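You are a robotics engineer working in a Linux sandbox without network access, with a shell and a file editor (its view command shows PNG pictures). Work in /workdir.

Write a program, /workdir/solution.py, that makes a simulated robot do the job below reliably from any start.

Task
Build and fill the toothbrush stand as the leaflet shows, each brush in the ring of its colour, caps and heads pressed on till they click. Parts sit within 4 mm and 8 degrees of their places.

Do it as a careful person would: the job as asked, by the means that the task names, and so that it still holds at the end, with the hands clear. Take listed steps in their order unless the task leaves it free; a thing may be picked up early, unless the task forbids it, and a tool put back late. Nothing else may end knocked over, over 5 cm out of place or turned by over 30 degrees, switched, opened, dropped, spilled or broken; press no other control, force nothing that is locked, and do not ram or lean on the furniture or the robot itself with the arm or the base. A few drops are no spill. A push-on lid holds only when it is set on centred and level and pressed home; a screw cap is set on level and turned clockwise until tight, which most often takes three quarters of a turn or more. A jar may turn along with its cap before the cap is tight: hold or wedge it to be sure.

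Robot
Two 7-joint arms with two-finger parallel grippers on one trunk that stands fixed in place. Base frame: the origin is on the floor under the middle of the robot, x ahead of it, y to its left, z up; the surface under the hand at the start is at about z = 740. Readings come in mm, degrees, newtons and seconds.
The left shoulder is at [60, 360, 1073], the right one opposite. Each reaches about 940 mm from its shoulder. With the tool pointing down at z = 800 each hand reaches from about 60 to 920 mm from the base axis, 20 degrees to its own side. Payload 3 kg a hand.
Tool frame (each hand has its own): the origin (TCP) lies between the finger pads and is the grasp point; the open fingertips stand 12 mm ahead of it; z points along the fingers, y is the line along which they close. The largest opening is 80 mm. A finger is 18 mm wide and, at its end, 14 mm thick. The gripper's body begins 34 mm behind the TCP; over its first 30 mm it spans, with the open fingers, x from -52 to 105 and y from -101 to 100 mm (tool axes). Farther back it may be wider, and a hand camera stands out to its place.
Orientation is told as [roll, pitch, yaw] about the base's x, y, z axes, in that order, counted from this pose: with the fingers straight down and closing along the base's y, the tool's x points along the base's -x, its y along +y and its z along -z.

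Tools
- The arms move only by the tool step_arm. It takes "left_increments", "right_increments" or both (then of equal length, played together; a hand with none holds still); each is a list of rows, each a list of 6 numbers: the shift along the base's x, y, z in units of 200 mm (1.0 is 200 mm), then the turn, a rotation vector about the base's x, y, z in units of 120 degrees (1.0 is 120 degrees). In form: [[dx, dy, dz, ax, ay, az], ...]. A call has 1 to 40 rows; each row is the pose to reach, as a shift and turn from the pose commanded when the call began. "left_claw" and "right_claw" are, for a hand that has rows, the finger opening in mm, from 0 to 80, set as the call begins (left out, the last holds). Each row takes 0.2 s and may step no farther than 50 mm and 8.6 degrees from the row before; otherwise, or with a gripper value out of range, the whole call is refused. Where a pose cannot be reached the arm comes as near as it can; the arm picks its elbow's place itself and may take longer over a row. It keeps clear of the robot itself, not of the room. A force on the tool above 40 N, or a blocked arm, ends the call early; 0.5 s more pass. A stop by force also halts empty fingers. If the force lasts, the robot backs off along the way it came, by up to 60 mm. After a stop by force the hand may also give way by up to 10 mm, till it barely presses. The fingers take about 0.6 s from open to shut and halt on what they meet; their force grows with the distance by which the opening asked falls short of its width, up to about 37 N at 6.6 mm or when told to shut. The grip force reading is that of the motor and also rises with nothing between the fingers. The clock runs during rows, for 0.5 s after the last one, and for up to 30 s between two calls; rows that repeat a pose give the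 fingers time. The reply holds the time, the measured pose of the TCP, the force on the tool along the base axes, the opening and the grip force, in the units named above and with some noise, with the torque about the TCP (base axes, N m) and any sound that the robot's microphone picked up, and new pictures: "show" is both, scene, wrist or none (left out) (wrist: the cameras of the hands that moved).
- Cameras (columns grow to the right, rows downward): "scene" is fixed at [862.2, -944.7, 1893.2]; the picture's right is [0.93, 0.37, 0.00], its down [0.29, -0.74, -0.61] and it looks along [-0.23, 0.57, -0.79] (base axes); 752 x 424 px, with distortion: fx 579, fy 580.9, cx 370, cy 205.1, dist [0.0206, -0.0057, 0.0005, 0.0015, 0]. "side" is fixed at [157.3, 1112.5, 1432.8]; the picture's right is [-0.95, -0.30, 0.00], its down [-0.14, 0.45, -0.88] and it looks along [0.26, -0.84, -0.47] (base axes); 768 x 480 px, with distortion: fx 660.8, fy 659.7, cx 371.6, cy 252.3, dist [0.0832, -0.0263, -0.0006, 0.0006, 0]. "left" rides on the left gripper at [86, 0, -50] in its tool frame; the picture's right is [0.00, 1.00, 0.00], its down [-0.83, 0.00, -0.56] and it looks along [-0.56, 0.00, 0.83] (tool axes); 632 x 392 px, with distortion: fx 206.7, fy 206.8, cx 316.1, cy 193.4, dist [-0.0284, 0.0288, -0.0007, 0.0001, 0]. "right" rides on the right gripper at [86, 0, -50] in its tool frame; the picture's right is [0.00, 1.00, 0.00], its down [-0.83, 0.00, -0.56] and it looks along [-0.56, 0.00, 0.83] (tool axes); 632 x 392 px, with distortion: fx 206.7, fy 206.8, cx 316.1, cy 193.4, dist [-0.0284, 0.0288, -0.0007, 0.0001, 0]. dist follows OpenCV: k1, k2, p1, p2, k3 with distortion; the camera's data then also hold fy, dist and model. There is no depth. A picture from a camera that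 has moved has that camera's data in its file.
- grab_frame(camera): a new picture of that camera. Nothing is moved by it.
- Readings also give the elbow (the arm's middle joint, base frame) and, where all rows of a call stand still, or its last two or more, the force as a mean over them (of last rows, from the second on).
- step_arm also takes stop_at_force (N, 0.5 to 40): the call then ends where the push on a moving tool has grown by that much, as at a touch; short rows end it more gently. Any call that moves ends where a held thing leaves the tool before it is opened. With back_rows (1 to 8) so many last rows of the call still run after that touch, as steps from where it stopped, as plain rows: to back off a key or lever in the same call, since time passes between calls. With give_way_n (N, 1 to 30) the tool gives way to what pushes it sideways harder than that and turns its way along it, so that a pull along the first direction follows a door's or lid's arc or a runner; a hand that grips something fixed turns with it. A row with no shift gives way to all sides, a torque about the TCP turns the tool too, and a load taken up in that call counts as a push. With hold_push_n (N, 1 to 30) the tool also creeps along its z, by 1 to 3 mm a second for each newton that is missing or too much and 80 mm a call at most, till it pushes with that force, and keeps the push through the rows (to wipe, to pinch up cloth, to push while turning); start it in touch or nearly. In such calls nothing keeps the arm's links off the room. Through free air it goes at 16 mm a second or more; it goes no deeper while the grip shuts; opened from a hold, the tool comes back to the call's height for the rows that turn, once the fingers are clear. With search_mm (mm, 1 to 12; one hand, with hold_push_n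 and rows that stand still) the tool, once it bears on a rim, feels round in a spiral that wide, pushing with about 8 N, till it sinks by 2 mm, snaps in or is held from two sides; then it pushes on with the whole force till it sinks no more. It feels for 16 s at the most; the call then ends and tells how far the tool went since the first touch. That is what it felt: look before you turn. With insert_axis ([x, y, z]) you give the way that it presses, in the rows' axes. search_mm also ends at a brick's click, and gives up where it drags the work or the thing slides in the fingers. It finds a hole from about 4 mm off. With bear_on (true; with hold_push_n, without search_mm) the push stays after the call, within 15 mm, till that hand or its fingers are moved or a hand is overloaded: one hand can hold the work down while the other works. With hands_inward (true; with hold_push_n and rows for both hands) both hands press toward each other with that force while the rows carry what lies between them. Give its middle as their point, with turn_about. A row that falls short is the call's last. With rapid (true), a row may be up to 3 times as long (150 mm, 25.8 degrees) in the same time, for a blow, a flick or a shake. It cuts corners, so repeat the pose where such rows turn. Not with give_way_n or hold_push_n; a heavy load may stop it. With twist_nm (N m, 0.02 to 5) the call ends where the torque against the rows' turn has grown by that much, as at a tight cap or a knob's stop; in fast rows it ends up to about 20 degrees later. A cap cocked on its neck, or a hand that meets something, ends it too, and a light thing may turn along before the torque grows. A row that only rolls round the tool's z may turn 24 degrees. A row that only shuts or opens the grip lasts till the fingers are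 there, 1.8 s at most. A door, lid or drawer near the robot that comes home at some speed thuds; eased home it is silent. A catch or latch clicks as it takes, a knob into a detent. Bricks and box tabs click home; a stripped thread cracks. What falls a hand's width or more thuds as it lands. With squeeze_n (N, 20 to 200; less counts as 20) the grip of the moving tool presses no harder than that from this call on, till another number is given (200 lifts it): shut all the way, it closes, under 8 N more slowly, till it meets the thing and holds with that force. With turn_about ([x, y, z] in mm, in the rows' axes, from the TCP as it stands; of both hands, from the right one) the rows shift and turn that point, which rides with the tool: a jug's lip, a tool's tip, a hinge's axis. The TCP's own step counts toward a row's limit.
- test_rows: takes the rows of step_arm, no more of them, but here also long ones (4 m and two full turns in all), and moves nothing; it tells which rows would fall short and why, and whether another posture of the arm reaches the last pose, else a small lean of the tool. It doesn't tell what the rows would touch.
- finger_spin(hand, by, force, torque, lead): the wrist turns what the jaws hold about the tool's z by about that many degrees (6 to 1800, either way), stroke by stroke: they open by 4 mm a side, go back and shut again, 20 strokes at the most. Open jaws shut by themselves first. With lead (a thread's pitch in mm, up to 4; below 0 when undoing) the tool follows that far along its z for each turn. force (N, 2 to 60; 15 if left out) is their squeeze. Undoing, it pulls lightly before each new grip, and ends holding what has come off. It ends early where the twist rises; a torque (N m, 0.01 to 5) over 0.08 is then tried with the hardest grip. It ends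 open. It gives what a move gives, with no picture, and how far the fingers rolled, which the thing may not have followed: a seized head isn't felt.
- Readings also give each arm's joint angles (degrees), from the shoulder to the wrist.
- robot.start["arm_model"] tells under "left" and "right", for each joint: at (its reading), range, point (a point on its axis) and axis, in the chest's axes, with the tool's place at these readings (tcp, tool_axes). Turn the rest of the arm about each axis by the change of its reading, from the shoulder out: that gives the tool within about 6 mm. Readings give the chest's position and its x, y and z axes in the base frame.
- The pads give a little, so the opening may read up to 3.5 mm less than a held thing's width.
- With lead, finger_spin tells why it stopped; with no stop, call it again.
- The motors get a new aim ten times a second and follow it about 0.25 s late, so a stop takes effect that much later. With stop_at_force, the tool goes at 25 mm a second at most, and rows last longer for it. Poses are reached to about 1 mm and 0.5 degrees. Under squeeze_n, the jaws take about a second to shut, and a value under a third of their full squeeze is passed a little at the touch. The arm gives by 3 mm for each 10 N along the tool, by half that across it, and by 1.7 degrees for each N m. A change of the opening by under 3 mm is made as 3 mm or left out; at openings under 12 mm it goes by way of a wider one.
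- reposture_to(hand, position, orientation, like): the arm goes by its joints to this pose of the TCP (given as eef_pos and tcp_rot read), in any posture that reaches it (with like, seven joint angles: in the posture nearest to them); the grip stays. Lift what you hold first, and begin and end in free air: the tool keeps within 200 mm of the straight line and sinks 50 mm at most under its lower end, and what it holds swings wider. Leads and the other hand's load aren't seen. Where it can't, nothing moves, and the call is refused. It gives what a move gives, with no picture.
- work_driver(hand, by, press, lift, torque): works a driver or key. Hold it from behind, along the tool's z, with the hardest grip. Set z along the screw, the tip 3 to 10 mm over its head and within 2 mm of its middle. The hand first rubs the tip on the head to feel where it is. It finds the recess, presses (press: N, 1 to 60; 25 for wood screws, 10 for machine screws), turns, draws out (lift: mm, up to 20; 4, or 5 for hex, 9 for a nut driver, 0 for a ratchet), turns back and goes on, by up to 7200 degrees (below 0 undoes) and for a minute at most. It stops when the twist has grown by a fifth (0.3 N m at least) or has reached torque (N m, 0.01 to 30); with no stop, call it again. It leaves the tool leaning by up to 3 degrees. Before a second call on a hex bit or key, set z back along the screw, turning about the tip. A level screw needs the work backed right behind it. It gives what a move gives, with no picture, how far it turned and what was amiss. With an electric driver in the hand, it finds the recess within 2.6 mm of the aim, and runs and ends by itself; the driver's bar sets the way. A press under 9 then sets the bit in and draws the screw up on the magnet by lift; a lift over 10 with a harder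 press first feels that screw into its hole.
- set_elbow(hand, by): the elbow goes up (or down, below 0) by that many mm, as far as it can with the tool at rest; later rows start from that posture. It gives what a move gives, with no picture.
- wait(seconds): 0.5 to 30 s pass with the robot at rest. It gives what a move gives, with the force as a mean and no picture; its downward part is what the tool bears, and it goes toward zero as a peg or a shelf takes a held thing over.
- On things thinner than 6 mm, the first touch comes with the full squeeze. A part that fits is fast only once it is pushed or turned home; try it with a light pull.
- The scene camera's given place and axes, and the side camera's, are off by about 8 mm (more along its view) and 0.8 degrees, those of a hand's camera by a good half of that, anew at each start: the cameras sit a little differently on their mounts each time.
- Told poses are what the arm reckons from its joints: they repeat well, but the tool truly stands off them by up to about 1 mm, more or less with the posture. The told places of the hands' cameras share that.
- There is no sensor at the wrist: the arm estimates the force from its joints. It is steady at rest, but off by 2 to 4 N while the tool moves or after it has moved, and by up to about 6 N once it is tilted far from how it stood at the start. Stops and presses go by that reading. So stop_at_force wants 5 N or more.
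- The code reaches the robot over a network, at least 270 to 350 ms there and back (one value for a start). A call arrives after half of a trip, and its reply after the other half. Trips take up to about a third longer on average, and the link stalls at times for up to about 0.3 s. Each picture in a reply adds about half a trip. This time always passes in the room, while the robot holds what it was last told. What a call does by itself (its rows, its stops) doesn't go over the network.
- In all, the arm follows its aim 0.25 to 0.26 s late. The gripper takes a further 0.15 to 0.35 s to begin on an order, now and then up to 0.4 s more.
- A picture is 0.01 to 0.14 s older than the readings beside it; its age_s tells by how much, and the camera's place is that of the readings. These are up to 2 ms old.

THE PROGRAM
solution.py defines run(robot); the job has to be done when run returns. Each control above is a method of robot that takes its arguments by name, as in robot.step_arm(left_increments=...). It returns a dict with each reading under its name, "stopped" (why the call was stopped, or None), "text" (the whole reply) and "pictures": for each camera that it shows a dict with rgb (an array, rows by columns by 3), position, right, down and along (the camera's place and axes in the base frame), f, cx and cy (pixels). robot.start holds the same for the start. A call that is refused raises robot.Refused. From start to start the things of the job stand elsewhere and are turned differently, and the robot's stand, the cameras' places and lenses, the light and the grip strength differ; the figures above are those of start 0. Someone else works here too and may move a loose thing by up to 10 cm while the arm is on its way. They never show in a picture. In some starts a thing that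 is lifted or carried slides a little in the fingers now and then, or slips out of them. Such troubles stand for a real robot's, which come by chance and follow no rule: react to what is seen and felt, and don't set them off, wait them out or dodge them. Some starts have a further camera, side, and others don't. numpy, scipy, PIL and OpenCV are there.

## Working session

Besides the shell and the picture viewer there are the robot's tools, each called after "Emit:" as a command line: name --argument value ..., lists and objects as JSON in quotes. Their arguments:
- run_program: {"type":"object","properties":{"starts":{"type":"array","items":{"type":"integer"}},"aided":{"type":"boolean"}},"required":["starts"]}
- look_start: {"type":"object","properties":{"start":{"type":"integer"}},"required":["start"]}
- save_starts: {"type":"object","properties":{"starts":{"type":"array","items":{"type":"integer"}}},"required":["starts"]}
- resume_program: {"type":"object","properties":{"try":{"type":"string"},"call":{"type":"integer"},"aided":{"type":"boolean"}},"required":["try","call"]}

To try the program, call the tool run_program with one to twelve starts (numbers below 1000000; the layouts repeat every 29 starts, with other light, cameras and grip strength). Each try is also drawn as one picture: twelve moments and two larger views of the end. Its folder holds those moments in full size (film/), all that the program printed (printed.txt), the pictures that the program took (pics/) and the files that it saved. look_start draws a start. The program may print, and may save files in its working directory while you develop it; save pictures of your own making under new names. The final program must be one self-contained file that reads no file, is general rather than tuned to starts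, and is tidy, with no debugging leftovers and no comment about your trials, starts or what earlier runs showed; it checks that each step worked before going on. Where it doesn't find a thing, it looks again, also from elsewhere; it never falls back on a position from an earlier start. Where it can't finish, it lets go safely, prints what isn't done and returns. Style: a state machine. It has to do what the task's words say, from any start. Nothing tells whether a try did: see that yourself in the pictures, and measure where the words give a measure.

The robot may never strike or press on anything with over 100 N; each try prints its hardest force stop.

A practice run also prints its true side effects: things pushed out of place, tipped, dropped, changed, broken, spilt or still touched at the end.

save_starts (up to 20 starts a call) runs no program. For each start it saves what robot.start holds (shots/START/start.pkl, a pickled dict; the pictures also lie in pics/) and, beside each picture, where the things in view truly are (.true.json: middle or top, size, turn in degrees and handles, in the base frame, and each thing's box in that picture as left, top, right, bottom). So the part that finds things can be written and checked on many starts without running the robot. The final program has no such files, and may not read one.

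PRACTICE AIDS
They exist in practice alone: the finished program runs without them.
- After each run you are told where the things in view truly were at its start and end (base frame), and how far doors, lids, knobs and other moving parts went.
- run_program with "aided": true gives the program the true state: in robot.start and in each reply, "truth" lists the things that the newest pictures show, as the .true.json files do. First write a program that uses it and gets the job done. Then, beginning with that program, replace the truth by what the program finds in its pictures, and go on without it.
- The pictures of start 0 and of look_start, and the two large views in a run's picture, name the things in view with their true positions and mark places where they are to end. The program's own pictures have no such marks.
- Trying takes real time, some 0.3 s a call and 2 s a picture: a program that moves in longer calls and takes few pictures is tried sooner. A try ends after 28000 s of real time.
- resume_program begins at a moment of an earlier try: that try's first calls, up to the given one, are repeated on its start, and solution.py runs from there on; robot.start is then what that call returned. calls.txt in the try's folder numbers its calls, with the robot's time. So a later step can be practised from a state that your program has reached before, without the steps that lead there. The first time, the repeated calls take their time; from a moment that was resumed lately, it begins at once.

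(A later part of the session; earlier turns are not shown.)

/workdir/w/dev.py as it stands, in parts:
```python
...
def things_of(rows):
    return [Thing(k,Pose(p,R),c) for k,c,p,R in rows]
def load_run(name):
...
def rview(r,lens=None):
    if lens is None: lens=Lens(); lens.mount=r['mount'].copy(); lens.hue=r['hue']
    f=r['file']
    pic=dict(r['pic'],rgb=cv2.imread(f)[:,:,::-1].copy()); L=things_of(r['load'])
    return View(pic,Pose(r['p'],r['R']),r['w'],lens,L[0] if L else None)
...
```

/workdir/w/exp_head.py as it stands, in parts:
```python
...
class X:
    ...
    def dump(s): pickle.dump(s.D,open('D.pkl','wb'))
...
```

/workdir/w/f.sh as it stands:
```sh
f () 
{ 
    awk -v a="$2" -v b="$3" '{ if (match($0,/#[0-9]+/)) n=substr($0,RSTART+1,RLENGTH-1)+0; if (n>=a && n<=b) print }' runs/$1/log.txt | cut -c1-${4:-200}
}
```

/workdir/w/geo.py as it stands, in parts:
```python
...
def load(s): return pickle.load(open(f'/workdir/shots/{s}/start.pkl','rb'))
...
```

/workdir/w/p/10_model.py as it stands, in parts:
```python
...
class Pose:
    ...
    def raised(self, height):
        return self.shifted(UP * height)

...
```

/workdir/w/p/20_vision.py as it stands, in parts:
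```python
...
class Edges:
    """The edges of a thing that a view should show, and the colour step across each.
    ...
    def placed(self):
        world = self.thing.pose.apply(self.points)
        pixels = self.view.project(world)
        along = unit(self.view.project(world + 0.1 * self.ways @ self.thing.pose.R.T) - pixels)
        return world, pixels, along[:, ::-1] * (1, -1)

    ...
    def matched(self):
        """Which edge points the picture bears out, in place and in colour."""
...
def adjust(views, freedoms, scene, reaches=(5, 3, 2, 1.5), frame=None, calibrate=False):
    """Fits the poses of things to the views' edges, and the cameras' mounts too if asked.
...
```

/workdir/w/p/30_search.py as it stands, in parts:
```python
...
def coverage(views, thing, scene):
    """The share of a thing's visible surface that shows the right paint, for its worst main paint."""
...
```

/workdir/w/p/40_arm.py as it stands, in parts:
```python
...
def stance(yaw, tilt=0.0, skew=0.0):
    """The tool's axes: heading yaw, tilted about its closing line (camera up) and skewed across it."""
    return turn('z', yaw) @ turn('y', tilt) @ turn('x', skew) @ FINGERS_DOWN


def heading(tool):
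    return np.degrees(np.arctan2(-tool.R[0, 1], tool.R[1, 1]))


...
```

View /workdir/w/a.png

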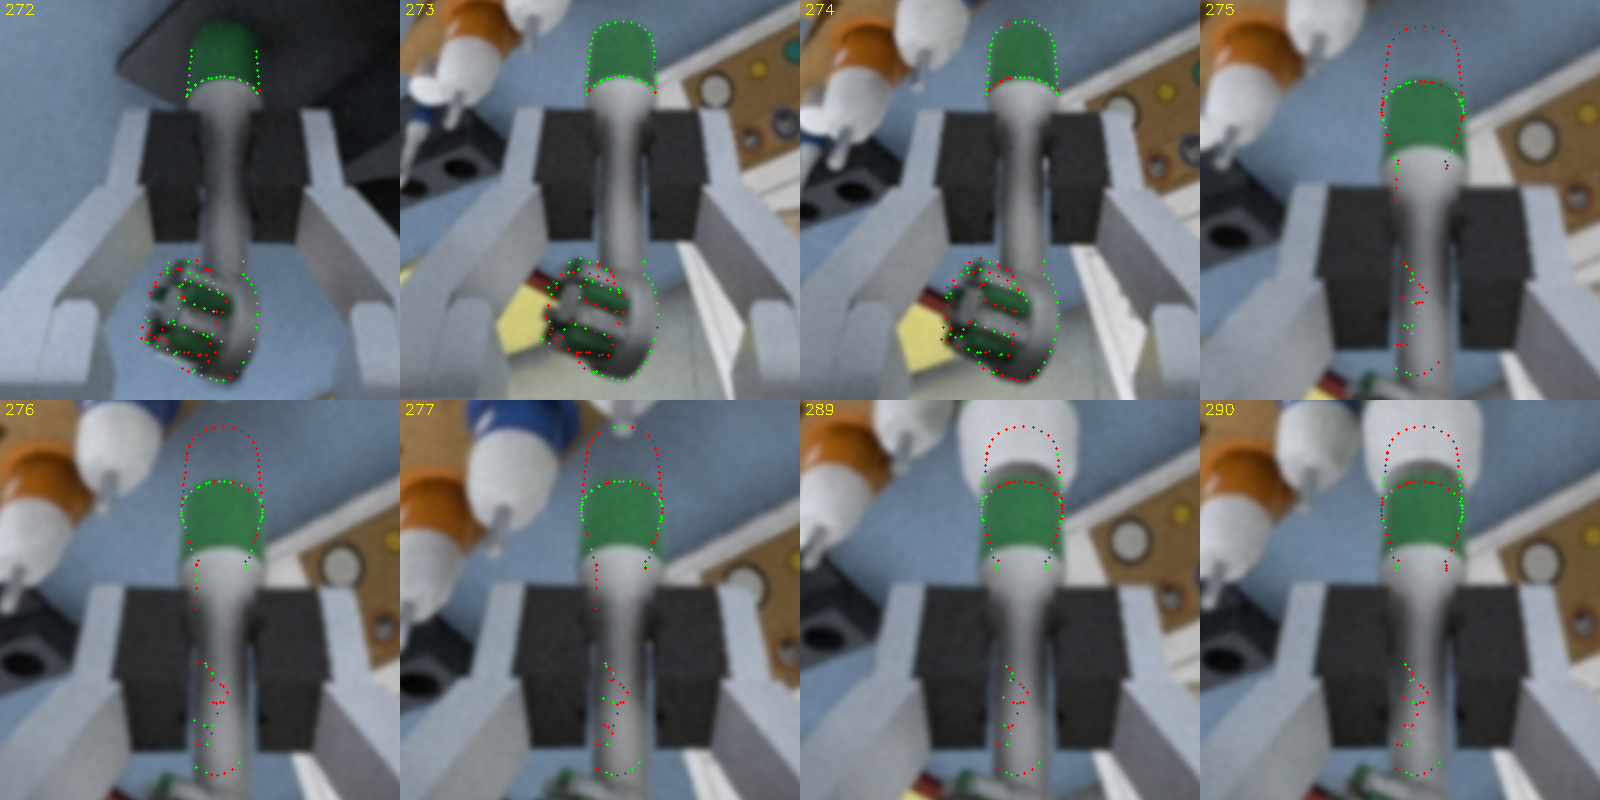

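```bash
cd /workdir/w; for f in t17 t18 t20 t21 t22; do echo "--- $f"; cat $f.py; done; ls ../runs | tr '\n' ' '; grep -H SHIFT ../runs/0{15,16,17,18,19,20,21}*/log.txt | cut -c1-120
```

```text
--- t17
# offline: locate + orient on the find / examine views of runs
from dev import *
for a in sys.argv[1:]:
    run,kind,ns=a.split(':'); R=load_run(run); ns=list(map(int,ns.split('-'))); rs=[r for n,r in R.items() if ns[0]<=n<=ns[1]]
    V=[rview(r) for r in rs]; S=things_of(rs[0]['scene']); c=np.mean([v.eye+v.camera.R[:,2]*(200 if rs[0]['state']=='examine' else 320) for v in V],0)
    t=min([t for t in S if t.kind==kind],key=lambda t:length(t.centre-c)); reach=50+t.radius if rs[0]['state']=='examine' else 230; t0=time.time()
    share,t.pose=locate(V,t,S,t.centre[:2]-reach,t.centre[:2]+reach,[t.pose]); orient(V,t,S)
    print(a,len(V),t,'%.2f'%share,'b%.2f'%belief(V,t,S),t.pose.p,t.pose.R[:,2],'yaw %.0f'%t.pose.yaw,'%.0fs'%(time.time()-t0))
--- t18
# offline survey on the first views of runs
from dev import *
import dev
for run in sys.argv[1:]:
    R=load_run(run); L=lenses(); j=Job.__new__(Job); j.unseen=expected_groups(); j.base=j.unseen[0][0]; j.scene=[]; j.rounds=9
    rs=[r for r in R.values() if r['state']=='survey']; j.views=[rview(r,L[r['hand']]) for r in rs]
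    T={}
    for r in rs:
        for t in r['truth'] or (): T[(t['name'],tuple(t['centre']))]=t
    shares=[]; sg=dev.search_group
    def rec(v,g,*a):
        r=sg(v,g,*a); shares.append(f'{g[0].kind[:4]}{r[0]:.2f}'); return r
    dev.search_group=rec; j.identify(); dev.search_group=sg
    err=[min(length(s.pose.p[:2]-t.pose.p[:2]) for s in j.scene if (s.kind,s.colour)==(t.kind,t.colour)) if any((s.kind,s.colour)==(t.kind,t.colour) for s in j.scene) else 999 for t in from_truth(list(T.values()),False)]
    print(run,' '.join(shares[3:]),'max err %.1f'%max(err or [0]),flush=True)
--- t20
# yaw history of each handle / head in aided runs
from dev import *
import os
for d in sorted(glob.glob('/workdir/runs/01[4-9]*')+glob.glob('/workdir/runs/02*')):
    try: R=pickle.load(open(d+'/views.pkl','rb'))
    except Exception: continue
    if not R or not R[-1].get('truth') and not R[0].get('truth'): continue
    for name in ('pink','green','blue','orange'):
        out=[]; last=None
        for r in R:
            T=[t for t in r['truth'] or () if t['name']==name+' brush handle']
            B=[x for x in r['scene']+r['load'] if x[:2]==('handle',name)]
            if T and B and r['state'] not in ('survey','refine'):
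                e=wrap(T[0]['yaw']-Pose(B[-1][2],B[-1][3]).yaw); ty=T[0]['yaw']
                if last is None or abs(e-last)>1.2: out.append(f"{r['n']}{r['state'][:3]}{'*' if r['load'] and r['load'][0][:2]==('handle',name) else ''}:{e:.1f}"); last=e
        if len(out)>1 or (last and abs(last)>2): print(os.path.basename(d),name,' '.join(out))
--- t21
# accuracy of a handle's yaw, measured after release / in hand
from dev import *
import os
rows=[]
for d in sorted(glob.glob('/workdir/runs/01[4-9]*')):
    try: R=load_run(os.path.basename(d))
    except Exception as e: continue
    L=list(R.values())
    for a,b in zip(L,L[1:]):
        if a['state']=='verify' and b['state']=='verify' and b.get('truth'):
            S=things_of(b['scene']); t=S[-1]
            if t.kind!='handle' or t.pose.p[2]<747.5: continue
            T=[x for x in b['truth'] if x['name']==t.colour+' brush handle']
            if not T: continue
            V=[rview(a),rview(b)]; p0=t.pose; out=[]
            for prior in (2,8):
                t.pose=p0; adjust(V,{t:(3,3,2,2,2,prior)},S); out.append(wrap(t.pose.yaw-T[0]['yaw']))
            rows.append((wrap(heading(b and V[1].tool)-p0.yaw-90),wrap(p0.yaw-T[0]['yaw']),*out))
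rows=np.array(sorted(rows)); np.set_printoptions(precision=1)
for r in rows: print(r,end=' ')
print(); print(len(rows),np.sqrt((rows**2).mean(0)))
--- t22
from dev import *
from st import load_state
import os
j=load_state('020_start155','0420_plan'); A={a.name:a for a in j.arms}; print([(a.name,a.roll_range) for a in j.arms])
rows=[]
for d in sorted(glob.glob('/workdir/runs/019*')+glob.glob('/workdir/runs/02*')):
    for r in pickle.load(open(d+'/views.pkl','rb')):
        if r['state'] in('grasp','align'):
            a=A[r['hand']]; p=a.posture(Pose(r['p'],r['R']))
            rows.append((p.roll,p.inner,r['q'][2],r['q'][6],p.twist,a.side,int(d[-3:]),r['n']))
rows=np.array(rows)
for lo,hi in((0,60),(60,100),(100,120),(120,135),(135,145),(145,170)):
    line=f'roll {lo}-{hi}: '
    for a,b in((0,300),(300,400),(400,500),(500,900)):
        m=(abs(rows[:,0])>=lo)&(abs(rows[:,0])<hi)&(rows[:,1]>=a)&(rows[:,1]<b)
        line+=f' | in{a}: n{m.sum()} q3 {np.median(abs(rows[m,2])) if m.any() else 0:.0f}/{abs(rows[m,2]).max(initial=0):.0f}'
    print(line)
np.set_printoptions(precision=0); print(rows[abs(rows[:,2])>55][::3])
003_start0 005_start8 006_start8 007_start8 008_start100 008_start101 008_start102 008_start103 008_start104 008_start105 008_start106 008_start107 008_start108 008_start109 008_start110 008_start111 009_start100 010_start100 011_start101 011_start102 011_start103 012_start101 012_start103 013_start101 013_start103 014_start101 014_start102 014_start104 014_start105 014_start106 014_start107 015_start101 015_start107 016_start24 017_start122 017_start123 017_start135 017_start136 017_start140 017_start144 018_start123 018_start135 018_start136 018_start140 018_start144 019_start145 019_start146 019_start147 019_start148 019_start149 019_start150 020_start151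 020_start152 020_start153 020_start154 020_start155 020_start156 020_start157 020_start158 020_start159 020_start160 021_start164 021_start165 021_start169 021_start173 021_start181 021_start210 ../runs/015_start101/log.txt:  SHIFT [ 0.   0.  -0.9] r[ 0.  0. -0.]
../runs/015_start101/log.txt:  SHIFT [-0.6 -0.   0.8] r[ 0.  -2.4  0. ]
../runs/015_start101/log.txt:  SHIFT [-0.  -0.   2.7] r[ 0. -0.  0.]
../runs/015_start101/log.txt:  SHIFT [0. 0. 2.] r[-0.  0. -0.]
../runs/015_start101/log.txt:  SHIFT [ 0.3 -0.  -1. ] r[ 0.   0.8 -0. ]
../runs/017_start122/log.txt:  SHIFT [-0.   0.  -1.3] r[-0. -0. -0.]
../runs/017_start122/log.txt:  SHIFT [-0.  -0.   0.9] r[-0. -0. -0.]
../runs/017_start122/log.txt:  SHIFT [-0.   0.  -0.9] r[-0. -0.  0.]
../runs/017_start122/log.txt:  SHIFT [ 1.3 -0.  -0.7] r[0.  1.1 0. ]
../runs/017_start122/log.txt:  SHIFT [ 1.   0.  -0.9] r[-0.   0.9  0. ]
../runs/017_start123/log.txt:  SHIFT [ 0.  -0.  -0.8] r[ 0.  0. -0.]
../runs/017_start123/log.txt:  SHIFT [ 2.3  0.  -1.6] r[-0.   8.6  0. ]
../runs/017_start135/log.txt:  SHIFT [ 0. -0. -1.] r[0. 0. 0.]
../runs/017_start135/log.txt:  SHIFT [ 2.9 -0.   1.2] r[ 0.  10.  -0.1]
../runs/017_start135/log.txt:  SHIFT [ 1.8  0.  -1.8] r[-0.   6.2  0. ]
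../runs/017_start136/log.txt:  SHIFT [-0.   0.  -0.9] r[ 0. -0. -0.]
../runs/017_start136/log.txt:  SHIFT [-0. -0. -1.] r[-0. -0.  0.]
../runs/017_start144/log.txt:  SHIFT [ 3.1 -0.  -1.9] r[ 0.   9.8 -0.1]
../runs/017_start144/log.txt:  SHIFT [ 1.1 -0.   0.1] r[ 0.   4.2 -0. ]
../runs/018_start123/log.txt:  SHIFT [-0.9 -0.  -0.5] r[ 0.  -0.5  0. ]
../runs/018_start123/log.txt:  SHIFT [-0.7  0.   1.3] r[-0.  -0.9 -0. ]
../runs/018_start123/log.txt:  SHIFT [-0.8  0.   0.9] r[ 0.  -1.1  0. ]
../runs/018_start123/log.txt:  SHIFT [1.1 0.  0.8] r[-0.   0.6  0. ]
../runs/018_start135/log.txt:  SHIFT [-0.  -0.1  2.5] r[ 0. -0. -0.]
../runs/018_start135/log.txt:  SHIFT [ 1.  -0.   3.9] r[-0.   0.4 -0.1]
../runs/018_start136/log.txt:  SHIFT [ 0.  -0.1  3.8] r[ 0. -0. -0.]
../runs/018_start136/log.txt:  SHIFT [-1.5  0.1 -1.3] r[-0.  -0.8 -0. ]
../runs/018_start140/log.txt:  SHIFT [ 0.  -0.   7.4] r[ 0.  0. -0.]
../runs/018_start140/log.txt:  SHIFT [ 0.  -0.  -3.2] r[ 0.  0. -0.]
../runs/018_start140/log.txt:  SHIFT [ 0.  -0.   3.5] r[ 0.  0. -0.]
../runs/018_start140/log.txt:  SHIFT [-0.   0.  -2.7] r[-0. -0. -0.]
../runs/018_start140/log.txt:  SHIFT [ 0.  -0.   3.9] r[ 0.  0. -0.]
../runs/018_start140/log.txt:  SHIFT [-0.   0.   1.9] r[-0. -0. -0.]
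../runs/018_start140/log.txt:  SHIFT [ 1.   0.  -0.9] r[-0.   0.7 -0.1]
../runs/018_start140/log.txt:  SHIFT [ 4.2 -0.  -1.2] r[ 0.   3.9 -0. ]
../runs/018_start144/log.txt:  SHIFT [ 1.3 -0.  -1. ] r[0.  0.9 0. ]
../runs/019_start148/log.txt:  SHIFT [ 2.5 -0.  -0.9] r[ 0.  2. -0.]
../runs/019_start149/log.txt:  SHIFT [ 0.8  0.  -0.1] r[-0.   3.9  0. ]
../runs/020_start152/log.txt:  SHIFT [ 0.  -0.   3.4] r[0. 0. 0.]
../runs/020_start152/log.txt:  SHIFT [-1.3 -0.4 -1.3] r[-0.  -4.3  0.8]
../runs/020_start153/log.txt:  SHIFT [-1.2 -0.  -0.7] r[ 0.  -1.4 -0. ]
../runs/020_start154/log.txt:  SHIFT [ 1.5 -0.  -0.7] r[0.  1.1 0. ]
../runs/020_start155/log.txt:  SHIFT [-0.8 -0.1 -1.6] r[ 0.  -0.4 -0. ]
../runs/020_start155/log.txt:  SHIFT [-4.9 -0.  -0.1] r[ 0.  -3.6  0.1]
../runs/020_start156/log.txt:  SHIFT [-2.8  0.  -2.2] r[-0.  -1.5  0.1]
../runs/020_start156/log.txt:  SHIFT [ 0.  -0.   3.1] r[0. 0. 0.]
../runs/020_start157/log.txt:  SHIFT [ 0.5 -0.   3.8] r[ 0.   1.6 -0.1]
../runs/020_start157/log.txt:  SHIFT [-0.   0.  15.5] r[-0. -0.  0.]
../runs/020_start157/log.txt:  SHIFT [-0.9  0.   1.7] r[-0.  -1.4 -0. ]
../runs/020_start158/log.txt:  SHIFT [ 0. -0.  2.] r[ 0.  0. -0.]
../runs/020_start158/log.txt:  SHIFT [-0.7 -0.   1.6] r[ 0.  -0.6  0. ]
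../runs/020_start159/log.txt:  SHIFT [ 0. -0.  5.] r[ 0. -0. -0.]
../runs/021_start164/log.txt:  SHIFT [1.3 0.  2.5] r[ 0.   0.9 -0. ]
../runs/021_start164/log.txt:  SHIFT [-0.   0.   2.2] r[-0. -0. -0.]
../runs/021_start169/log.txt:  SHIFT [-1.1 -0.1  1.6] r[ 0.  -0.6  0. ]
../runs/021_start169/log.txt:  SHIFT [-4. -0. -0.] r[ 0.  -2.5  0. ]
../runs/021_start173/log.txt:  SHIFT [ 0.  -0.   2.4] r[ 0.  0. -0.]
../runs/021_start173/log.txt:  SHIFT [ 0.   0.  15.6] r[-0.  0. -0.]
../runs/021_start173/log.txt:  SHIFT [0.  0.  6.2] r[-0.  0. -0.]
../runs/021_start173/log.txt:  SHIFT [-6.7 -0.   4.2] r[-0.  -6.5  0. ]grep: ../runs/016*/log.txt: No such file or directory
```

```bash
cd /workdir/w; cat > t24.py <<'EOF'
# support profiles of held parts along z, for every align pair
from dev import *
import os
out=[]
for d in sys.argv[2:]:
    R=load_run(d); L=[r for r in R.values()]
    for a,b in zip(L,L[1:]):
        if b['state']=='align' and a['load'] and b['load'] and a['state']=='carry':
            V=[rview(a),rview(b)]; S=things_of(b['scene']); load=V[1].load[0]; tool=V[1].tool; start=load.pose
            twins=[copy.copy(V[1]) for _ in range(2)]; twins[0].image=V[0].image; twins[0].__dict__.pop('paints',None)
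            rows=[]
            for drop in [None]+list(np.arange(-20,21,2.5)):
                load.pose=start.raised(-(drop or 0))
                if drop is not None: adjust(twins+twins[1:],{load:(0.02,0.02,3,0.02,0.02,0.02)},S,(4,3,2,1.5),frame=Pose(tool.p,stance(heading(tool))))
                row=[(start.p-load.pose.p)[2]]
                for t in twins:
                    e=Edges(t,load,S)
                    if len(e.points):
                        m=e.matched(); k=np.abs(e.placed()[2][:,1])>0.6; row+=[m[k].sum(),k.sum(),m.sum(),len(m)]
                    else: row+=[0,0,0,0]
                row.append(coverage([V[1]],load,S)); rows.append(row)
            out.append((d,b['n'],load.kind,load.colour,np.array(rows,float)))
    print(d,len(out),flush=True)
pickle.dump(out,open(sys.argv[1],'wb'))
EOF
(python3 t24.py prof1.pkl 020_start15{1,2,3,4,5,6,7} > o1.txt 2>&1 &) ; timeout 570 python3 t24.py prof2.pkl 020_start15{8,9} 020_start160 021_start{164,165,169,173}; cat o1.txt
```

```text
020_start158 19
020_start159 37
020_start160 54
021_start164 73
021_start165 86
021_start169 106
021_start173 121
020_start151 17
020_start152 22
020_start153 40
020_start154 58
020_start155 78
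020_start156 97
020_start157 117
```

```bash
cd /workdir; . w/f.sh; grep -n "== approach\|== give\|== back\|== set_down\|cannot" runs/021_start165/log.txt | tail -12 | cut -c1-420; tail -42 runs/021_start165/log.txt | cut -c1-220
```

```text
370:== approach #174 ('handle', 'orange', 78.0) orange handle right cost 4.5 spin 0 end [697.9  90.9 748. ] tilt 0>0
410:== approach #191 ('head', 'pink', -78.0) pink head right cost 3.1 spin 0 end [670.  -62.7 860. ] tilt 0>0
457:== approach #211 ('head', 'green', -26.0) green head right cost 2.1 spin 0 end [679.7 -11.5 860. ] tilt 7>7
504:== approach #231 ('head', 'blue', 26.0) blue head right cost 2.0 spin 0 end [689.2  39.  860. ] tilt 7>7
551:== approach #251 ('head', 'orange', 78.0) orange head right cost 4.1 spin 0 end [697.2  90.  860. ] tilt 21>21
597:== approach #270 ('timer', 'white', 28) timer right cost 13.2 spin None end [480. 170. 747.] tilt 0>0
625:== approach #285 ('timer', 'white', 28) timer left cost 7.1 spin -80 end [764.   28.4 748. ] tilt 7>7
641:== back_off #293 ('timer', 'white', 28) 
643:== set_down #294 ('timer', 'white', 28) 
645:== give_up #295 ('timer', 'white', 28) 
646:== set_down #295 ('timer', 'white', 28) 
648:== give_up #296 ('timer', 'white', 28) 
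== lower #279 ('timer', 'white', 28) height 14.9 err(tool) [ -0.3   0.4 -14.9] heard False
   #280 t795 r n24 [480.1 171.2 802.8] h-10/0 e[0.6 0.5 5.8] 0.1 F[-2.2, -0.9, -0.8] w22.6 q3:7 {'stop_at_force': 8}  23 (right hand): the force on the tool changed by as much as 
== release #280 ('timer', 'white', 28) height -7.2 err(tool) [-0.8  1.   7.2] heard False
   #281 t797 r n2 [479.3 170.6 802.8] h-10/0 e[-0.8 -0.6  0. ] 0.0 F[-1.9, -0.2, -1.7] w43.7 q3:7    
== verify #281 ('timer', 'white', 28) 
   #282 t799 r n4 [479.4 170.1 835.4] h-10/0 e[ 0.1 -0.5 -0. ] 0.1 F[-0.4, -0.2, -2.3] w43.7 q3:8    LOOK
   #283 t801 r n4 [479.4 170.9 879.2] h-10/0 e[ 0.1  0.3 -0.2] 0.1 F[-0.7, 0.0, -0.4] w43.7 q3:8    LOOK
  fit timer v2 d(tool)[0.23, -0.53, 0.0] r[0.  0.  3.4] -> [479.7 169.5 740. ] y-3.4 l0.0 q0.86/226 c0.80
== next_step #283 ('timer', 'white', 28) 
== plan #283 ('timer', 'white', 28) 
   #284 t811 r n23 [ 540.1 -740.1 1060.2] h-30/0 e[ 0.1 -0.1  0.2] 0.2 F[-1.0, 1.5, -0.7] w43.7 q3:-31    
== approach #285 ('timer', 'white', 28) timer left cost 7.1 spin -80 end [764.   28.4 748. ] tilt 7>7
   #286 t816 l n22 [487.  237.6 905.1] h-140/6 e[ 0.1 -0.4  0.5] 0.3 F[0.6, -0.4, -0.9] w43.7 q3:2    
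   #287 t818 l n6 [479.1 169.5 883. ] h-163/7 e[-0.6 -0.  -0.4] 0.4 F[1.4, 1.7, -2.0] w43.7 q3:7    LOOK
  fit timer v1 d(tool)[0.25, 0.33, -0.03] r[ 0.  0. -0.] -> [480.  169.3 740. ] y-3.4 l0.0 q0.84/113 c0.81
   #288 t820 l n3 [480.6 169.4 831.3] h-163/7 e[ 0.6  0.1 -0.1] 0.1 F[0.0, -1.8, -0.8] w43.7 q3:7    LOOK
  fit timer v2 d(tool)[0.13, 0.09, -0.05] r[ 0.  0. -0.] -> [480.2 169.2 740. ] y-3.4 l0.0 q0.82/230 c0.80
== grasp #288 ('timer', 'white', 28) 
   #289 t822 l n1 [480.4 169.5 827.8] h-163/7 e[0.2 0.3 0.5] 0.1 F[-0.3, -0.6, -1.0] w43.7 q3:7    
   #290 t824 l n7 [479.8 169.4 803. ] h-163/7 e[-0.4  0.2 -0.4] 0.1 F[-0.7, -0.4, -0.9] w43.7 q3:7 {'stop_at_force': 10}   
   #291 t825 l n1 [479.8 169.4 803.1] h-163/7 e[0.  0.  0.1] 0.1 F[-0.7, -0.4, -1.0] w43.7 q3:7    LOOK
  fit timer v1 d(tool)[0.04, 0.14, 0.01] r[ 0. -0. -0.] -> [480.3 169.1 740. ] y-3.4 l0.0 q0.58/118 c0.80
  fit timer v3 d(tool)[-0.01, -0.06, -0.02] r[ 0. -0. -0.] -> [480.2 169.2 740. ] y-3.4 l0.0 q0.75/348 c0.80
   #292 t828 l n2 [479.8 169.4 803.1] h-163/7 e[0. 0. 0.] 0.0 F[-0.5, -0.5, -1.0] w22.6 q3:7    LOOK
  fit timer v1 d(tool)[-0.02, 0.04, 0.0] r[-0.  -0.   0.1] -> [480.2 169.1 740. ] y-3.4 l0.0 q0.60/82 c0.76
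== carry #292 ('timer', 'white', 28) 
   #293 t834 l n30 [ 756.8   31.5 1023.3] h-160/7 e[ -6.8   2.9 162.2] 0.2 F[0.5, 1.6, -1.7] w22.6 q3:7    LOOK
== back_off #293 ('timer', 'white', 28) 
   #294 t836 l n2 [ 754.9   31.9 1032.2] h-160/7 e[ -1.9   0.4 -31.1] 0.0 F[0.4, 0.3, 0.5] w22.6 q3:8    
== set_down #294 ('timer', 'white', 28) 
   #295 t837 l n1 [ 754.8   31.9 1032.4] h-160/7 e[-0.1  0.   0.2] 0.0 F[0.4, 0.3, 0.1] w22.6 q3:8    
== give_up #295 ('timer', 'white', 28) 
== set_down #295 ('timer', 'white', 28) 
   #296 t838 l n1 [ 754.8   31.9 1032.4] h-160/7 e[0. 0. 0.] 0.0 F[0.4, 0.3, 0.3] w22.6 q3:8    
== give_up #296 ('timer', 'white', 28) 
   #297 t847 l n40 [754.6  32.1 873.1] h-160/7 e[-0.2  0.2 -0.5] 0.0 F[1.8, -1.2, -0.4] w22.6 q3:7 {'stop_at_force': 8}   
   #298 t852 l n19 [755.   31.9 820.6] h-160/7 e[ 0.2  0.  22.5] 0.0 F[0.1, -1.9, -1.1] w22.6 q3:7 {'stop_at_force': 8}  16 (left hand): the force on the tool changed by as much as  
   #299 t853 l n2 [755.   31.9 820.6] h-160/7 e[0. 0. 0.] 0.0 F[0.2, -1.9, -1.1] w43.7 q3:7    
   #300 t855 l n3 [754.5  32.6 940.2] h-160/7 e[-0.5  0.7 -0.4] 0.2 F[-0.8, -1.6, -1.9] w43.7 q3:8    
== finish #300 ('timer', 'white', 28) 
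   #301 t861 l n24 [ 566.1  655.4 1048.3] h7/1 e[0.4 0.3 0.3] 0.3 F[0.2, -0.4, -0.5] w43.7 q3:-25    
   #302 t863 l n5 [ 539.8  739.4 1059.9] h30/0 e[-0.2 -0.6 -0.1] 0.4 F[0.7, -1.3, -1.3] w43.7 q3:-33    
```

```bash
cd /workdir/w; cat > t25.py <<'EOF'
import pickle, numpy as np, collections
np.set_printoptions(suppress=True,linewidth=220,precision=2)
D=pickle.load(open('prof1.pkl','rb'))+pickle.load(open('prof2.pkl','rb'))
def share(r): return (r[:,1]+2*r[:,5])/(r[:,2]+2*r[:,6]+8)
for kind in ('board','shelf','cap','handle','head','timer','dispenser','cup'):
    E=[d for d in D if d[2]==kind]; s0=np.array([share(d[4])[0] for d in E]); c0=np.array([d[4][0,-1] for d in E]); n0=np.array([d[4][0,6] for d in E])
    near=np.array([share(d[4])[np.abs(d[4][:,0])<2.5].max() for d in E])
    far=[]; 
    for d in E:
        r=d[4]; m=np.abs(r[:,0])>4; i=np.argmax(np.where(m,share(r),-1)); far.append((share(r)[i],r[i,0],r[i,-1],r[i,6]))
    far=np.array(far); mar=far[:,0]-near
    print(kind,len(E),'n',np.percentile(n0,[0,50,100]),'s0',np.percentile(s0,[0,10,50,90]),'near',np.percentile(near,[0,10,50]),'cov',np.percentile(c0,[0,10,50]),'margin',np.percentile(mar,[50,90,100]))
    for i in np.argsort(-mar)[:4]: print('    ',E[i][0],E[i][1],E[i][3],'s0 %.2f near %.2f cov %.2f n %d | far'%(s0[i],near[i],c0[i],n0[i]),far[i])
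EOF
python3 t25.py
```

```text
board 29 n [19. 26. 32.] s0 [0.15 0.28 0.6  0.79] near [0.18 0.65 0.78] cov [0.18 0.53 0.88] margin [-0.48 -0.3   0.22]
     020_start152 83 white s0 0.15 near 0.18 cov 0.87 n 20 | far [ 0.39  9.7   0.99 27.  ]
     021_start169 58 white s0 0.65 near 0.88 cov 0.81 n 19 | far [ 0.59  5.99  0.92 21.  ]
     020_start157 44 white s0 0.60 near 0.71 cov 0.94 n 20 | far [ 0.42  9.39  0.99 27.  ]
     020_start152 85 white s0 0.60 near 0.61 cov 0.96 n 27 | far [ 0.3   5.08  0.99 27.  ]
shelf 16 n [152.  224.5 367. ] s0 [0.2  0.34 0.79 0.88] near [0.3  0.5  0.86] cov [0.72 0.8  0.92] margin [-0.52 -0.14  0.56]
     020_start159 79 white s0 0.20 near 0.30 cov 0.76 n 249 | far [  0.86   4.98   0.93 267.  ]
     020_start152 110 white s0 0.40 near 0.44 cov 0.92 n 317 | far [  0.35 -10.29   0.68 343.  ]
     020_start152 102 white s0 0.54 near 0.57 cov 0.72 n 367 | far [  0.38  -4.66   0.63 362.  ]
     021_start173 86 white s0 0.77 near 0.80 cov 0.93 n 157 | far [  0.37   9.33   0.73 161.  ]
cap 28 n [18. 19. 20.] s0 [0.   0.36 0.61 0.76] near [0.39 0.5  0.7 ] cov [0.3  0.37 0.53] margin [-0.27 -0.04  0.11]
     020_start153 107 white s0 0.48 near 0.51 cov 0.89 n 19 | far [  0.62 -14.29   0.31  21.  ]
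     020_start155 117 white s0 0.39 near 0.47 cov 0.82 n 18 | far [  0.54 -11.38   0.45  17.  ]
     020_start158 167 white s0 0.40 near 0.46 cov 0.51 n 19 | far [  0.45 -14.52   0.11  21.  ]
     021_start169 105 white s0 0.39 near 0.39 cov 0.42 n 18 | far [  0.34 -14.3    0.23  16.  ]
handle 56 n [60. 72. 84.] s0 [0.09 0.57 0.83 0.9 ] near [0.4  0.75 0.88] cov [0.16 0.5  0.7 ] margin [-0.54 -0.41  0.05]
     020_start156 150 green s0 0.17 near 0.40 cov 0.60 n 72 | far [ 0.45 -5.56  0.44 67.  ]
     021_start164 201 blue s0 0.09 near 0.59 cov 0.53 n 73 | far [ 0.47  6.34  0.65 76.  ]
     020_start155 181 orange s0 0.09 near 0.59 cov 0.83 n 70 | far [ 0.33  7.87  0.69 75.  ]
     021_start169 162 blue s0 0.48 near 0.68 cov 0.46 n 73 | far [ 0.35 10.52  0.54 76.  ]
head 55 n [47. 66. 85.] s0 [0.31 0.5  0.65 0.77] near [0.32 0.58 0.73] cov [0.   0.13 0.35] margin [-0.15 -0.01  0.3 ]
     020_start157 230 blue s0 0.32 near 0.32 cov 0.40 n 63 | far [  0.63 -12.91   0.    17.  ]
     021_start173 276 green s0 0.43 near 0.53 cov 0.07 n 49 | far [  0.62 -15.84   0.57  84.  ]
     021_start173 292 green s0 0.32 near 0.45 cov 0.00 n 48 | far [ 0.53 -5.46  0.06 47.  ]
     021_start173 274 green s0 0.50 near 0.54 cov 0.55 n 84 | far [ 0.59 15.63  0.07 48.  ]
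timer 12 n [39. 42. 42.] s0 [0.4  0.42 0.51 0.67] near [0.51 0.53 0.62] cov [0.69 0.76 0.77] margin [-0.19 -0.11 -0.03]
     021_start164 308 white s0 0.41 near 0.53 cov 0.78 n 41 | far [  0.5  -17.8    0.05  48.  ]
     020_start151 281 white s0 0.48 near 0.59 cov 0.76 n 42 | far [  0.49 -16.04   0.06  53.  ]
     020_start153 265 white s0 0.47 near 0.57 cov 0.69 n 41 | far [  0.45 -19.34   0.03  30.  ]
     020_start155 331 white s0 0.40 near 0.51 cov 0.79 n 42 | far [  0.35 -13.56   0.09  50.  ]
dispenser 17 n [49. 51. 54.] s0 [0.08 0.37 0.77 0.88] near [0.08 0.62 0.86] cov [0.73 0.84 0.92] margin [-0.42 -0.17  0.61]
     020_start156 291 white s0 0.08 near 0.08 cov 0.73 n 52 | far [  0.69 -18.21   0.2   30.  ]
     020_start156 293 white s0 0.82 near 0.82 cov 0.85 n 50 | far [  0.67 -21.48   0.2   30.  ]
     020_start155 366 white s0 0.40 near 0.55 cov 0.97 n 51 | far [ 0.36 -8.99  0.61 44.  ]
     020_start158 419 white s0 0.32 near 0.72 cov 0.92 n 50 | far [  0.53 -19.62   0.24  29.  ]
cup 25 n [39. 42. 44.] s0 [0.09 0.29 0.69 0.84] near [0.56 0.71 0.88] cov [0.37 0.81 0.94] margin [-0.53 -0.4  -0.18]
     020_start154 303 white s0 0.50 near 0.56 cov 0.90 n 43 | far [ 0.38 20.56  0.92 44.  ]
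     020_start159 326 white s0 0.09 near 0.60 cov 0.94 n 44 | far [ 0.29 17.14  0.93 41.  ]
     020_start151 331 white s0 0.60 near 0.70 cov 0.78 n 42 | far [ 0.31 20.02  0.87 44.  ]
     021_start169 359 white s0 0.74 near 0.74 cov 1.00 n 43 | far [ 0.33 19.64  0.92 43.  ]
```

```bash
cd /workdir; for d in runs/01[4-9]* runs/02*; do [ -f $d/log.txt ] && grep "^== " $d/log.txt | awk -v d=$d '{ if (prev=="press" && ($2!="release" || $NF!="True")) print d, $0; if ($2=="missed") print "   ", d, $0; prev=$2 }' | cut -c1-170; done; grep -h "^== press" runs/019*/log.txt runs/02*/log.txt | awk '{k=$4; for(i=1;i<=NF;i++) if($i=="height") print k, $(i+1)}' | sort -k1,1 -k2,2n | awk '{a[$1]=a[$1]" "$2} END{for(k in a) print k, a[k]}'
```

```text
    runs/014_start101 == missed #59 ('board', 'white', -122) height 9.0 err(tool) [ 0.4  0.  -9. ] heard 
    runs/014_start101 == missed #91 ('board', 'white', 122) height 9.5 err(tool) [ 1.1  0.1 -9.5] heard 
    runs/014_start102 == missed #52 ('board', 'white', -122) height 11.0 err(tool) [ -1.   -0.7 -11. ] heard 
runs/014_start102 == release #105 ('cap', 'white', -122) height 1.4 err(tool) [-1.6 -2.1 -1.4] heard snap
runs/014_start102 == release #123 ('cap', 'white', 122) height -0.0 err(tool) [-1.1  0.7  0. ] heard snap
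runs/014_start102 == release #204 ('head', 'pink', -78.0) height 0.3 err(tool) [-1.2  1.9 -0.3] heard snap
runs/014_start102 == release #222 ('head', 'green', -26.0) height -0.2 err(tool) [-0.7  1.3  0.2] heard snap
runs/014_start102 == release #240 ('head', 'blue', 26.0) height -0.1 err(tool) [-1.5  1.2  0.1] heard snap
runs/014_start102 == release #257 ('head', 'orange', 78.0) height -0.5 err(tool) [-2.1  0.7  0.5] heard snap
runs/014_start104 == release #96 ('cap', 'white', -122) height -1.8 err(tool) [-1.9 -1.8  1.8] heard snap
runs/014_start104 == release #116 ('cap', 'white', 122) height -0.1 err(tool) [0.5 2.3 0.1] heard snap
runs/014_start104 == release #193 ('head', 'pink', -78.0) height -0.5 err(tool) [-2.6 -1.   0.5] heard snap
runs/014_start104 == release #210 ('head', 'green', -26.0) height -0.2 err(tool) [-1.9 -1.   0.2] heard snap
runs/014_start104 == release #230 ('head', 'blue', 26.0) height -0.4 err(tool) [-1.7 -1.4  0.4] heard snap
runs/014_start104 == release #247 ('head', 'orange', 78.0) height -0.4 err(tool) [-2.6  1.9  0.4] heard snap
runs/014_start105 == release #101 ('cap', 'white', -122) height -0.8 err(tool) [-2.6 -0.3  0.8] heard snap
runs/014_start105 == release #117 ('cap', 'white', 122) height -2.8 err(tool) [-0.6 -0.9  2.8] heard snap
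runs/014_start105 == release #194 ('head', 'pink', -78.0) height -0.6 err(tool) [-0.5  3.2  0.6] heard snap
runs/014_start105 == release #210 ('head', 'green', -26.0) height -0.4 err(tool) [0.9 3.1 0.4] heard snap
runs/014_start105 == release #232 ('head', 'blue', 26.0) height -1.2 err(tool) [1.  3.2 1.2] heard snap
runs/014_start105 == release #249 ('head', 'orange', 78.0) height 0.2 err(tool) [ 1.   2.5 -0.2] heard snap
    runs/014_start106 == missed #49 ('board', 'white', -122) height 7.9 err(tool) [ 0.1 -0.1 -7.9] heard 
runs/014_start106 == release #102 ('cap', 'white', -122) height -0.1 err(tool) [1.1 0.7 0.1] heard snap
runs/014_start106 == release #121 ('cap', 'white', 122) height -0.8 err(tool) [-1.2  0.5  0.8] heard snap
runs/014_start106 == release #200 ('head', 'pink', -78.0) height 0.4 err(tool) [-2.4  0.5 -0.4] heard snap
runs/014_start106 == release #218 ('head', 'green', -26.0) height -0.2 err(tool) [-0.5  2.4  0.2] heard snap
runs/014_start106 == release #237 ('head', 'blue', 26.0) height 0.1 err(tool) [-0.6  2.4 -0.1] heard snap
    runs/014_start106 == missed #253 ('head', 'orange', 78.0) height 15.1 err(tool) [ -0.1   0.1 -15.1] heard 
runs/014_start106 == release #256 ('head', 'orange', 78.0) height -0.4 err(tool) [-2.   2.5  0.4] heard snap
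    runs/014_start107 == missed #45 ('board', 'white', -122) height 14.1 err(tool) [ -0.6  -0.  -14.1] heard 
    runs/014_start107 == missed #47 ('board', 'white', -122) height 10.5 err(tool) [  1.2  -0.9 -10.5] heard 
    runs/014_start107 == missed #51 ('board', 'white', -122) height 13.1 err(tool) [ -0.2  -0.  -13.1] heard 
    runs/014_start107 == missed #53 ('board', 'white', -122) height 8.9 err(tool) [ 1.9  0.3 -8.9] heard 
    runs/014_start107 == missed #61 ('board', 'white', -122) height 5.3 err(tool) [ 3.   1.1 -5.3] heard 
    runs/014_start107 == missed #66 ('board', 'white', -122) height 13.2 err(tool) [ -0.1   0.  -13.2] heard 
    runs/017_start122 == missed #82 ('shelf', 'white', 0) height 20.1 err(tool) [ -0.1  -0.5 -20.1] heard False
    runs/017_start135 == missed #150 ('cap', 'white', -122) height 10.0 err(tool) [ -0.5   0.  -10. ] heard False
    runs/017_start135 == missed #158 ('cap', 'white', -122) height 9.8 err(tool) [-0.5 -0.2 -9.8] heard False
    runs/017_start144 == missed #104 ('cap', 'white', -122) height 12.9 err(tool) [  0.7   1.1 -12.9] heard False
    runs/017_start144 == missed #113 ('cap', 'white', -122) height 12.7 err(tool) [  0.4  -0.7 -12.7] heard False
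    runs/017_start144 == missed #121 ('cap', 'white', -122) height 11.7 err(tool) [  0.6   0.5 -11.7] heard False
    runs/017_start144 == missed #127 ('cap', 'white', -122) height 11.3 err(tool) [  0.7   0.1 -11.3] heard False
    runs/018_start123 == missed #94 ('shelf', 'white', 0) height 20.7 err(tool) [ -0.2   0.8 -20.7] heard False
runs/018_start140 == missed #102 ('cap', 'white', -122) height -10.9 err(tool) [-1.8  2.  10.9] heard False
    runs/018_start140 == missed #102 ('cap', 'white', -122) height -10.9 err(tool) [-1.8  2.  10.9] heard False
    runs/019_start149 == missed #132 ('shelf', 'white', 0) height 9.6 err(tool) [ 0.2 -0.2 -9.6] heard False
    runs/019_start149 == missed #140 ('shelf', 'white', 0) height 10.5 err(tool) [  0.7   0.3 -10.5] heard False
    runs/020_start151 == missed #82 ('shelf', 'white', 0) height 19.7 err(tool) [ -0.4  -0.7 -19.7] heard False
    runs/020_start152 == missed #106 ('shelf', 'white', 0) height 8.9 err(tool) [-0.3  1.  -8.9] heard False
    runs/020_start152 == missed #114 ('shelf', 'white', 0) height 20.8 err(tool) [ -0.4   0.1 -20.8] heard False
    runs/020_start152 == missed #120 ('shelf', 'white', 0) height 20.6 err(tool) [  0.   -0.1 -20.6] heard False
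    runs/020_start152 == missed #128 ('shelf', 'white', 0) height 20.5 err(tool) [ -0.5   0.  -20.5] heard False
    runs/020_start152 == missed #131 ('shelf', 'white', 0) height 10.3 err(tool) [ -1.5  -1.5 -10.3] heard False
    runs/020_start157 == missed #313 ('cup', 'white', -96) height 18.0 err(tool) [  0.2   0.7 -18. ] heard False
    runs/020_start158 == missed #107 ('shelf', 'white', 0) height 19.9 err(tool) [ -1.   -0.4 -19.9] heard False
    runs/020_start158 == missed #113 ('shelf', 'white', 0) height 19.7 err(tool) [ -0.4  -0.4 -19.7] heard False
runs/021_start173 == missed #288 ('head', 'green', -26.0) height -11.8 err(tool) [-1.7  3.4 11.8] heard False
    runs/021_start173 == missed #288 ('head', 'green', -26.0) height -11.8 err(tool) [-1.7  3.4 11.8] heard False
    runs/021_start181 == missed #93 ('board', 'white', 122) height 9.7 err(tool) [ 0.   0.9 -9.7] heard False
    runs/021_start181 == missed #101 ('board', 'white', 122) height 10.0 err(tool) [ -0.3   0.4 -10. ] heard False
('head',  -5.1 4.2 4.2 4.3 4.4 4.6 4.6 4.9 5.0 5.0 5.1 5.2 5.2 5.2 5.2 5.2 5.2 5.3 5.3 5.3 5.3 5.3 5.3 5.3 5.4 5.4 5.4 5.4 5.4 5.4 5.4 5.5 5.5 5.5 5.5 5.6 5.6 5.6 5.6 5.6 5.7 5.7 5.7 5.7 5.8 5.8 5.8 5.8 5.9 5.9 5.9 6.0 6.0 6.0 6.0 6.0 6.0 6.0 6.0 6.1 6.1 6.1 6.3 6.4 8.3 8.6 9.3 9.4 9.9 10.3
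('cap',  0.3 0.6 0.7 1.0 1.0 1.0 1.0 1.0 1.0 1.1 1.2 1.2 1.2 1.2 1.3 1.3 1.3 1.4 1.4 1.5 1.5 1.5 1.6 1.6 1.6 1.7 1.7 1.7 1.7 1.8 1.8 1.8 1.8 1.8 1.8 2.0 2.1 2.1 2.2
```

```bash
cd /workdir; . w/f.sh; grep -n "^==\|cannot\|search\|fit" runs/021_start210/log.txt | sed -n '1,200p' | grep -v "fit \|search" | tail -40 | cut -c1-330; f 021_start210 22 40 200
```

```text
1:== survey #0 None 
17:== identify #16 None 
33:== refine #16 None 
43:== draw_near #31 None 
52:== next_step #40 None 
53:== find #40 None base [808.4 -97.1 740.1] y-84.0 l0.0
58:== next_step #46 None 
59:== plan #46 ('board', 'white', -122) 
62:== approach #49 ('board', 'white', -122) board left cost 7.4 spin 180 end [812.   12.6 748. ] tilt 28>28
67:== grasp #51 ('board', 'white', -122) 
75:== carry #55 ('board', 'white', -122) 
77:== align #56 ('board', 'white', -122) 
83:== insert #58 ('board', 'white', -122) target [812.8  12.5 747.8] y92.4 l0.0
85:== lower #59 ('board', 'white', -122) height 11.8 err(tool) [ -0.    0.3 -11.8] heard False
87:== release #60 ('board', 'white', -122) height 0.4 err(tool) [-0.5  0.2 -0.4] heard False
89:== verify #61 ('board', 'white', -122) 
94:== next_step #63 ('board', 'white', -122) 
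95:== plan #63 ('board', 'white', 122) 
97:== approach #65 ('board', 'white', 122) board right cost 6.5 spin 180 end [ 823.2 -231.4  748. ] tilt 14>14
102:== grasp #67 ('board', 'white', 122) 
110:== carry #71 ('board', 'white', 122) 
112:== align #72 ('board', 'white', 122) 
118:== insert #74 ('board', 'white', 122) target [ 821.2 -231.1  748. ] y92.3 l0.1
121:== lower #76 ('board', 'white', 122) height 11.4 err(tool) [ -0.    0.1 -11.4] heard False
123:== release #77 ('board', 'white', 122) height 0.1 err(tool) [ 0.3 -0.3 -0.1] heard False
125:== verify #78 ('board', 'white', 122) 
130:== next_step #80 ('board', 'white', 122) 
131:== plan #80 ('shelf', 'white', 0) 
133:== plan #81 ('shelf', 'white', 0) 
134:== give_up #81 ('shelf', 'white', 0) 
135:== finish #81 ('shelf', 'white', 0) 
   #23 t74 r n15 [ 796.1 -167.4  868.5] h80/12 e[-0.  -0.3 -0.4] 0.4 F[1.3, 1.5, 0.9] w79.9 q3:1    LOOK
   #25 t78 r n14 [737.3 -96.3 868.7] h0/12 e[-0.   0.7 -0.2] 0.3 F[1.2, -1.0, -0.1] w79.9 q3:-22    LOOK
   #27 t83 r n17 [ 807.2 -105.7  887.3] h-100/20 e[ 0.1 -0.8  0.3] 0.3 F[1.6, -0.6, 1.6] w79.9 q3:-25    LOOK
   #28 t88 r n18 [ 539.7 -739.9 1060.3] h-30/0 e[-0.3  0.1  0.3] 0.3 F[1.9, -0.5, 1.4] w79.9 q3:-48    
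   #31 t95 l n22 [753.6 -51.8 867.7] h-40/12 e[-0.4 -0.5 -1.2] 0.4 F[0.2, 0.6, 2.2] w79.9 q3:-1    LOOK
  calib [('left', [-0.53, -0.83, -7.05, -0.43, -0.17, 0.08]), ('right', [1.12, -1.45, 4.53, -0.26, -0.31, 0.3])]
== draw_near #31 None 
   #32 t102 l n21 [ 540.3  739.9 1061. ] h30/0 e[ 0.3 -0.1  1. ] 0.2 F[0.4, 1.1, 0.5] w79.9 q3:-36    
   #35 t108 r n17 [ 781.8 -196.5  823.1] h-34/0 e[-0.6  0.   0.2] 0.2 F[1.1, -0.9, 0.6] w65.1 q3:-3    LOOK
  fit base v1 d(tool)[-0.06, 0.27, -0.09] r[-0.  0.  0.] -> [808.4 -97.1 740.1] y-84.0 l0.0 q0.96/406 c0.99
   #36 t112 r n17 [ 783.  -196.5  773. ] h-34/0 e[ 0.4 -0.2  0. ] 0.3 F[1.4, -0.9, 2.7] w65.1 q3:-2 {'stop_at_force': 10}   
   #37 t114 r n2 [ 782.9 -196.7  773.2] h-34/0 e[-0.1 -0.2  0.2] 0.0 F[1.1, -1.3, 2.6] w46.2 q3:-2    
   #38 t118 r n17 [ 745.5 -208.6  773.7] h-34/0 e[0.7 1.1 0.5] 0.5 F[5.5, 1.8, -0.6] w46.6 q3:-2 {'stop_at_force': 20}   
   #39 t120 r n2 [ 745.4 -208.6  773.7] h-34/0 e[-0.1  0.   0. ] 0.0 F[1.7, -0.6, -0.8] w65.5 q3:-2    
   #40 t122 r n2 [ 744.8 -209.4  833.1] h-34/0 e[-0.6 -0.8 -0.6] 0.5 F[0.8, 0.4, -1.2] w65.5 q3:-3    
== next_step #40 None 
== find #40 None base [808.4 -97.1 740.1] y-84.0 l0.0
```

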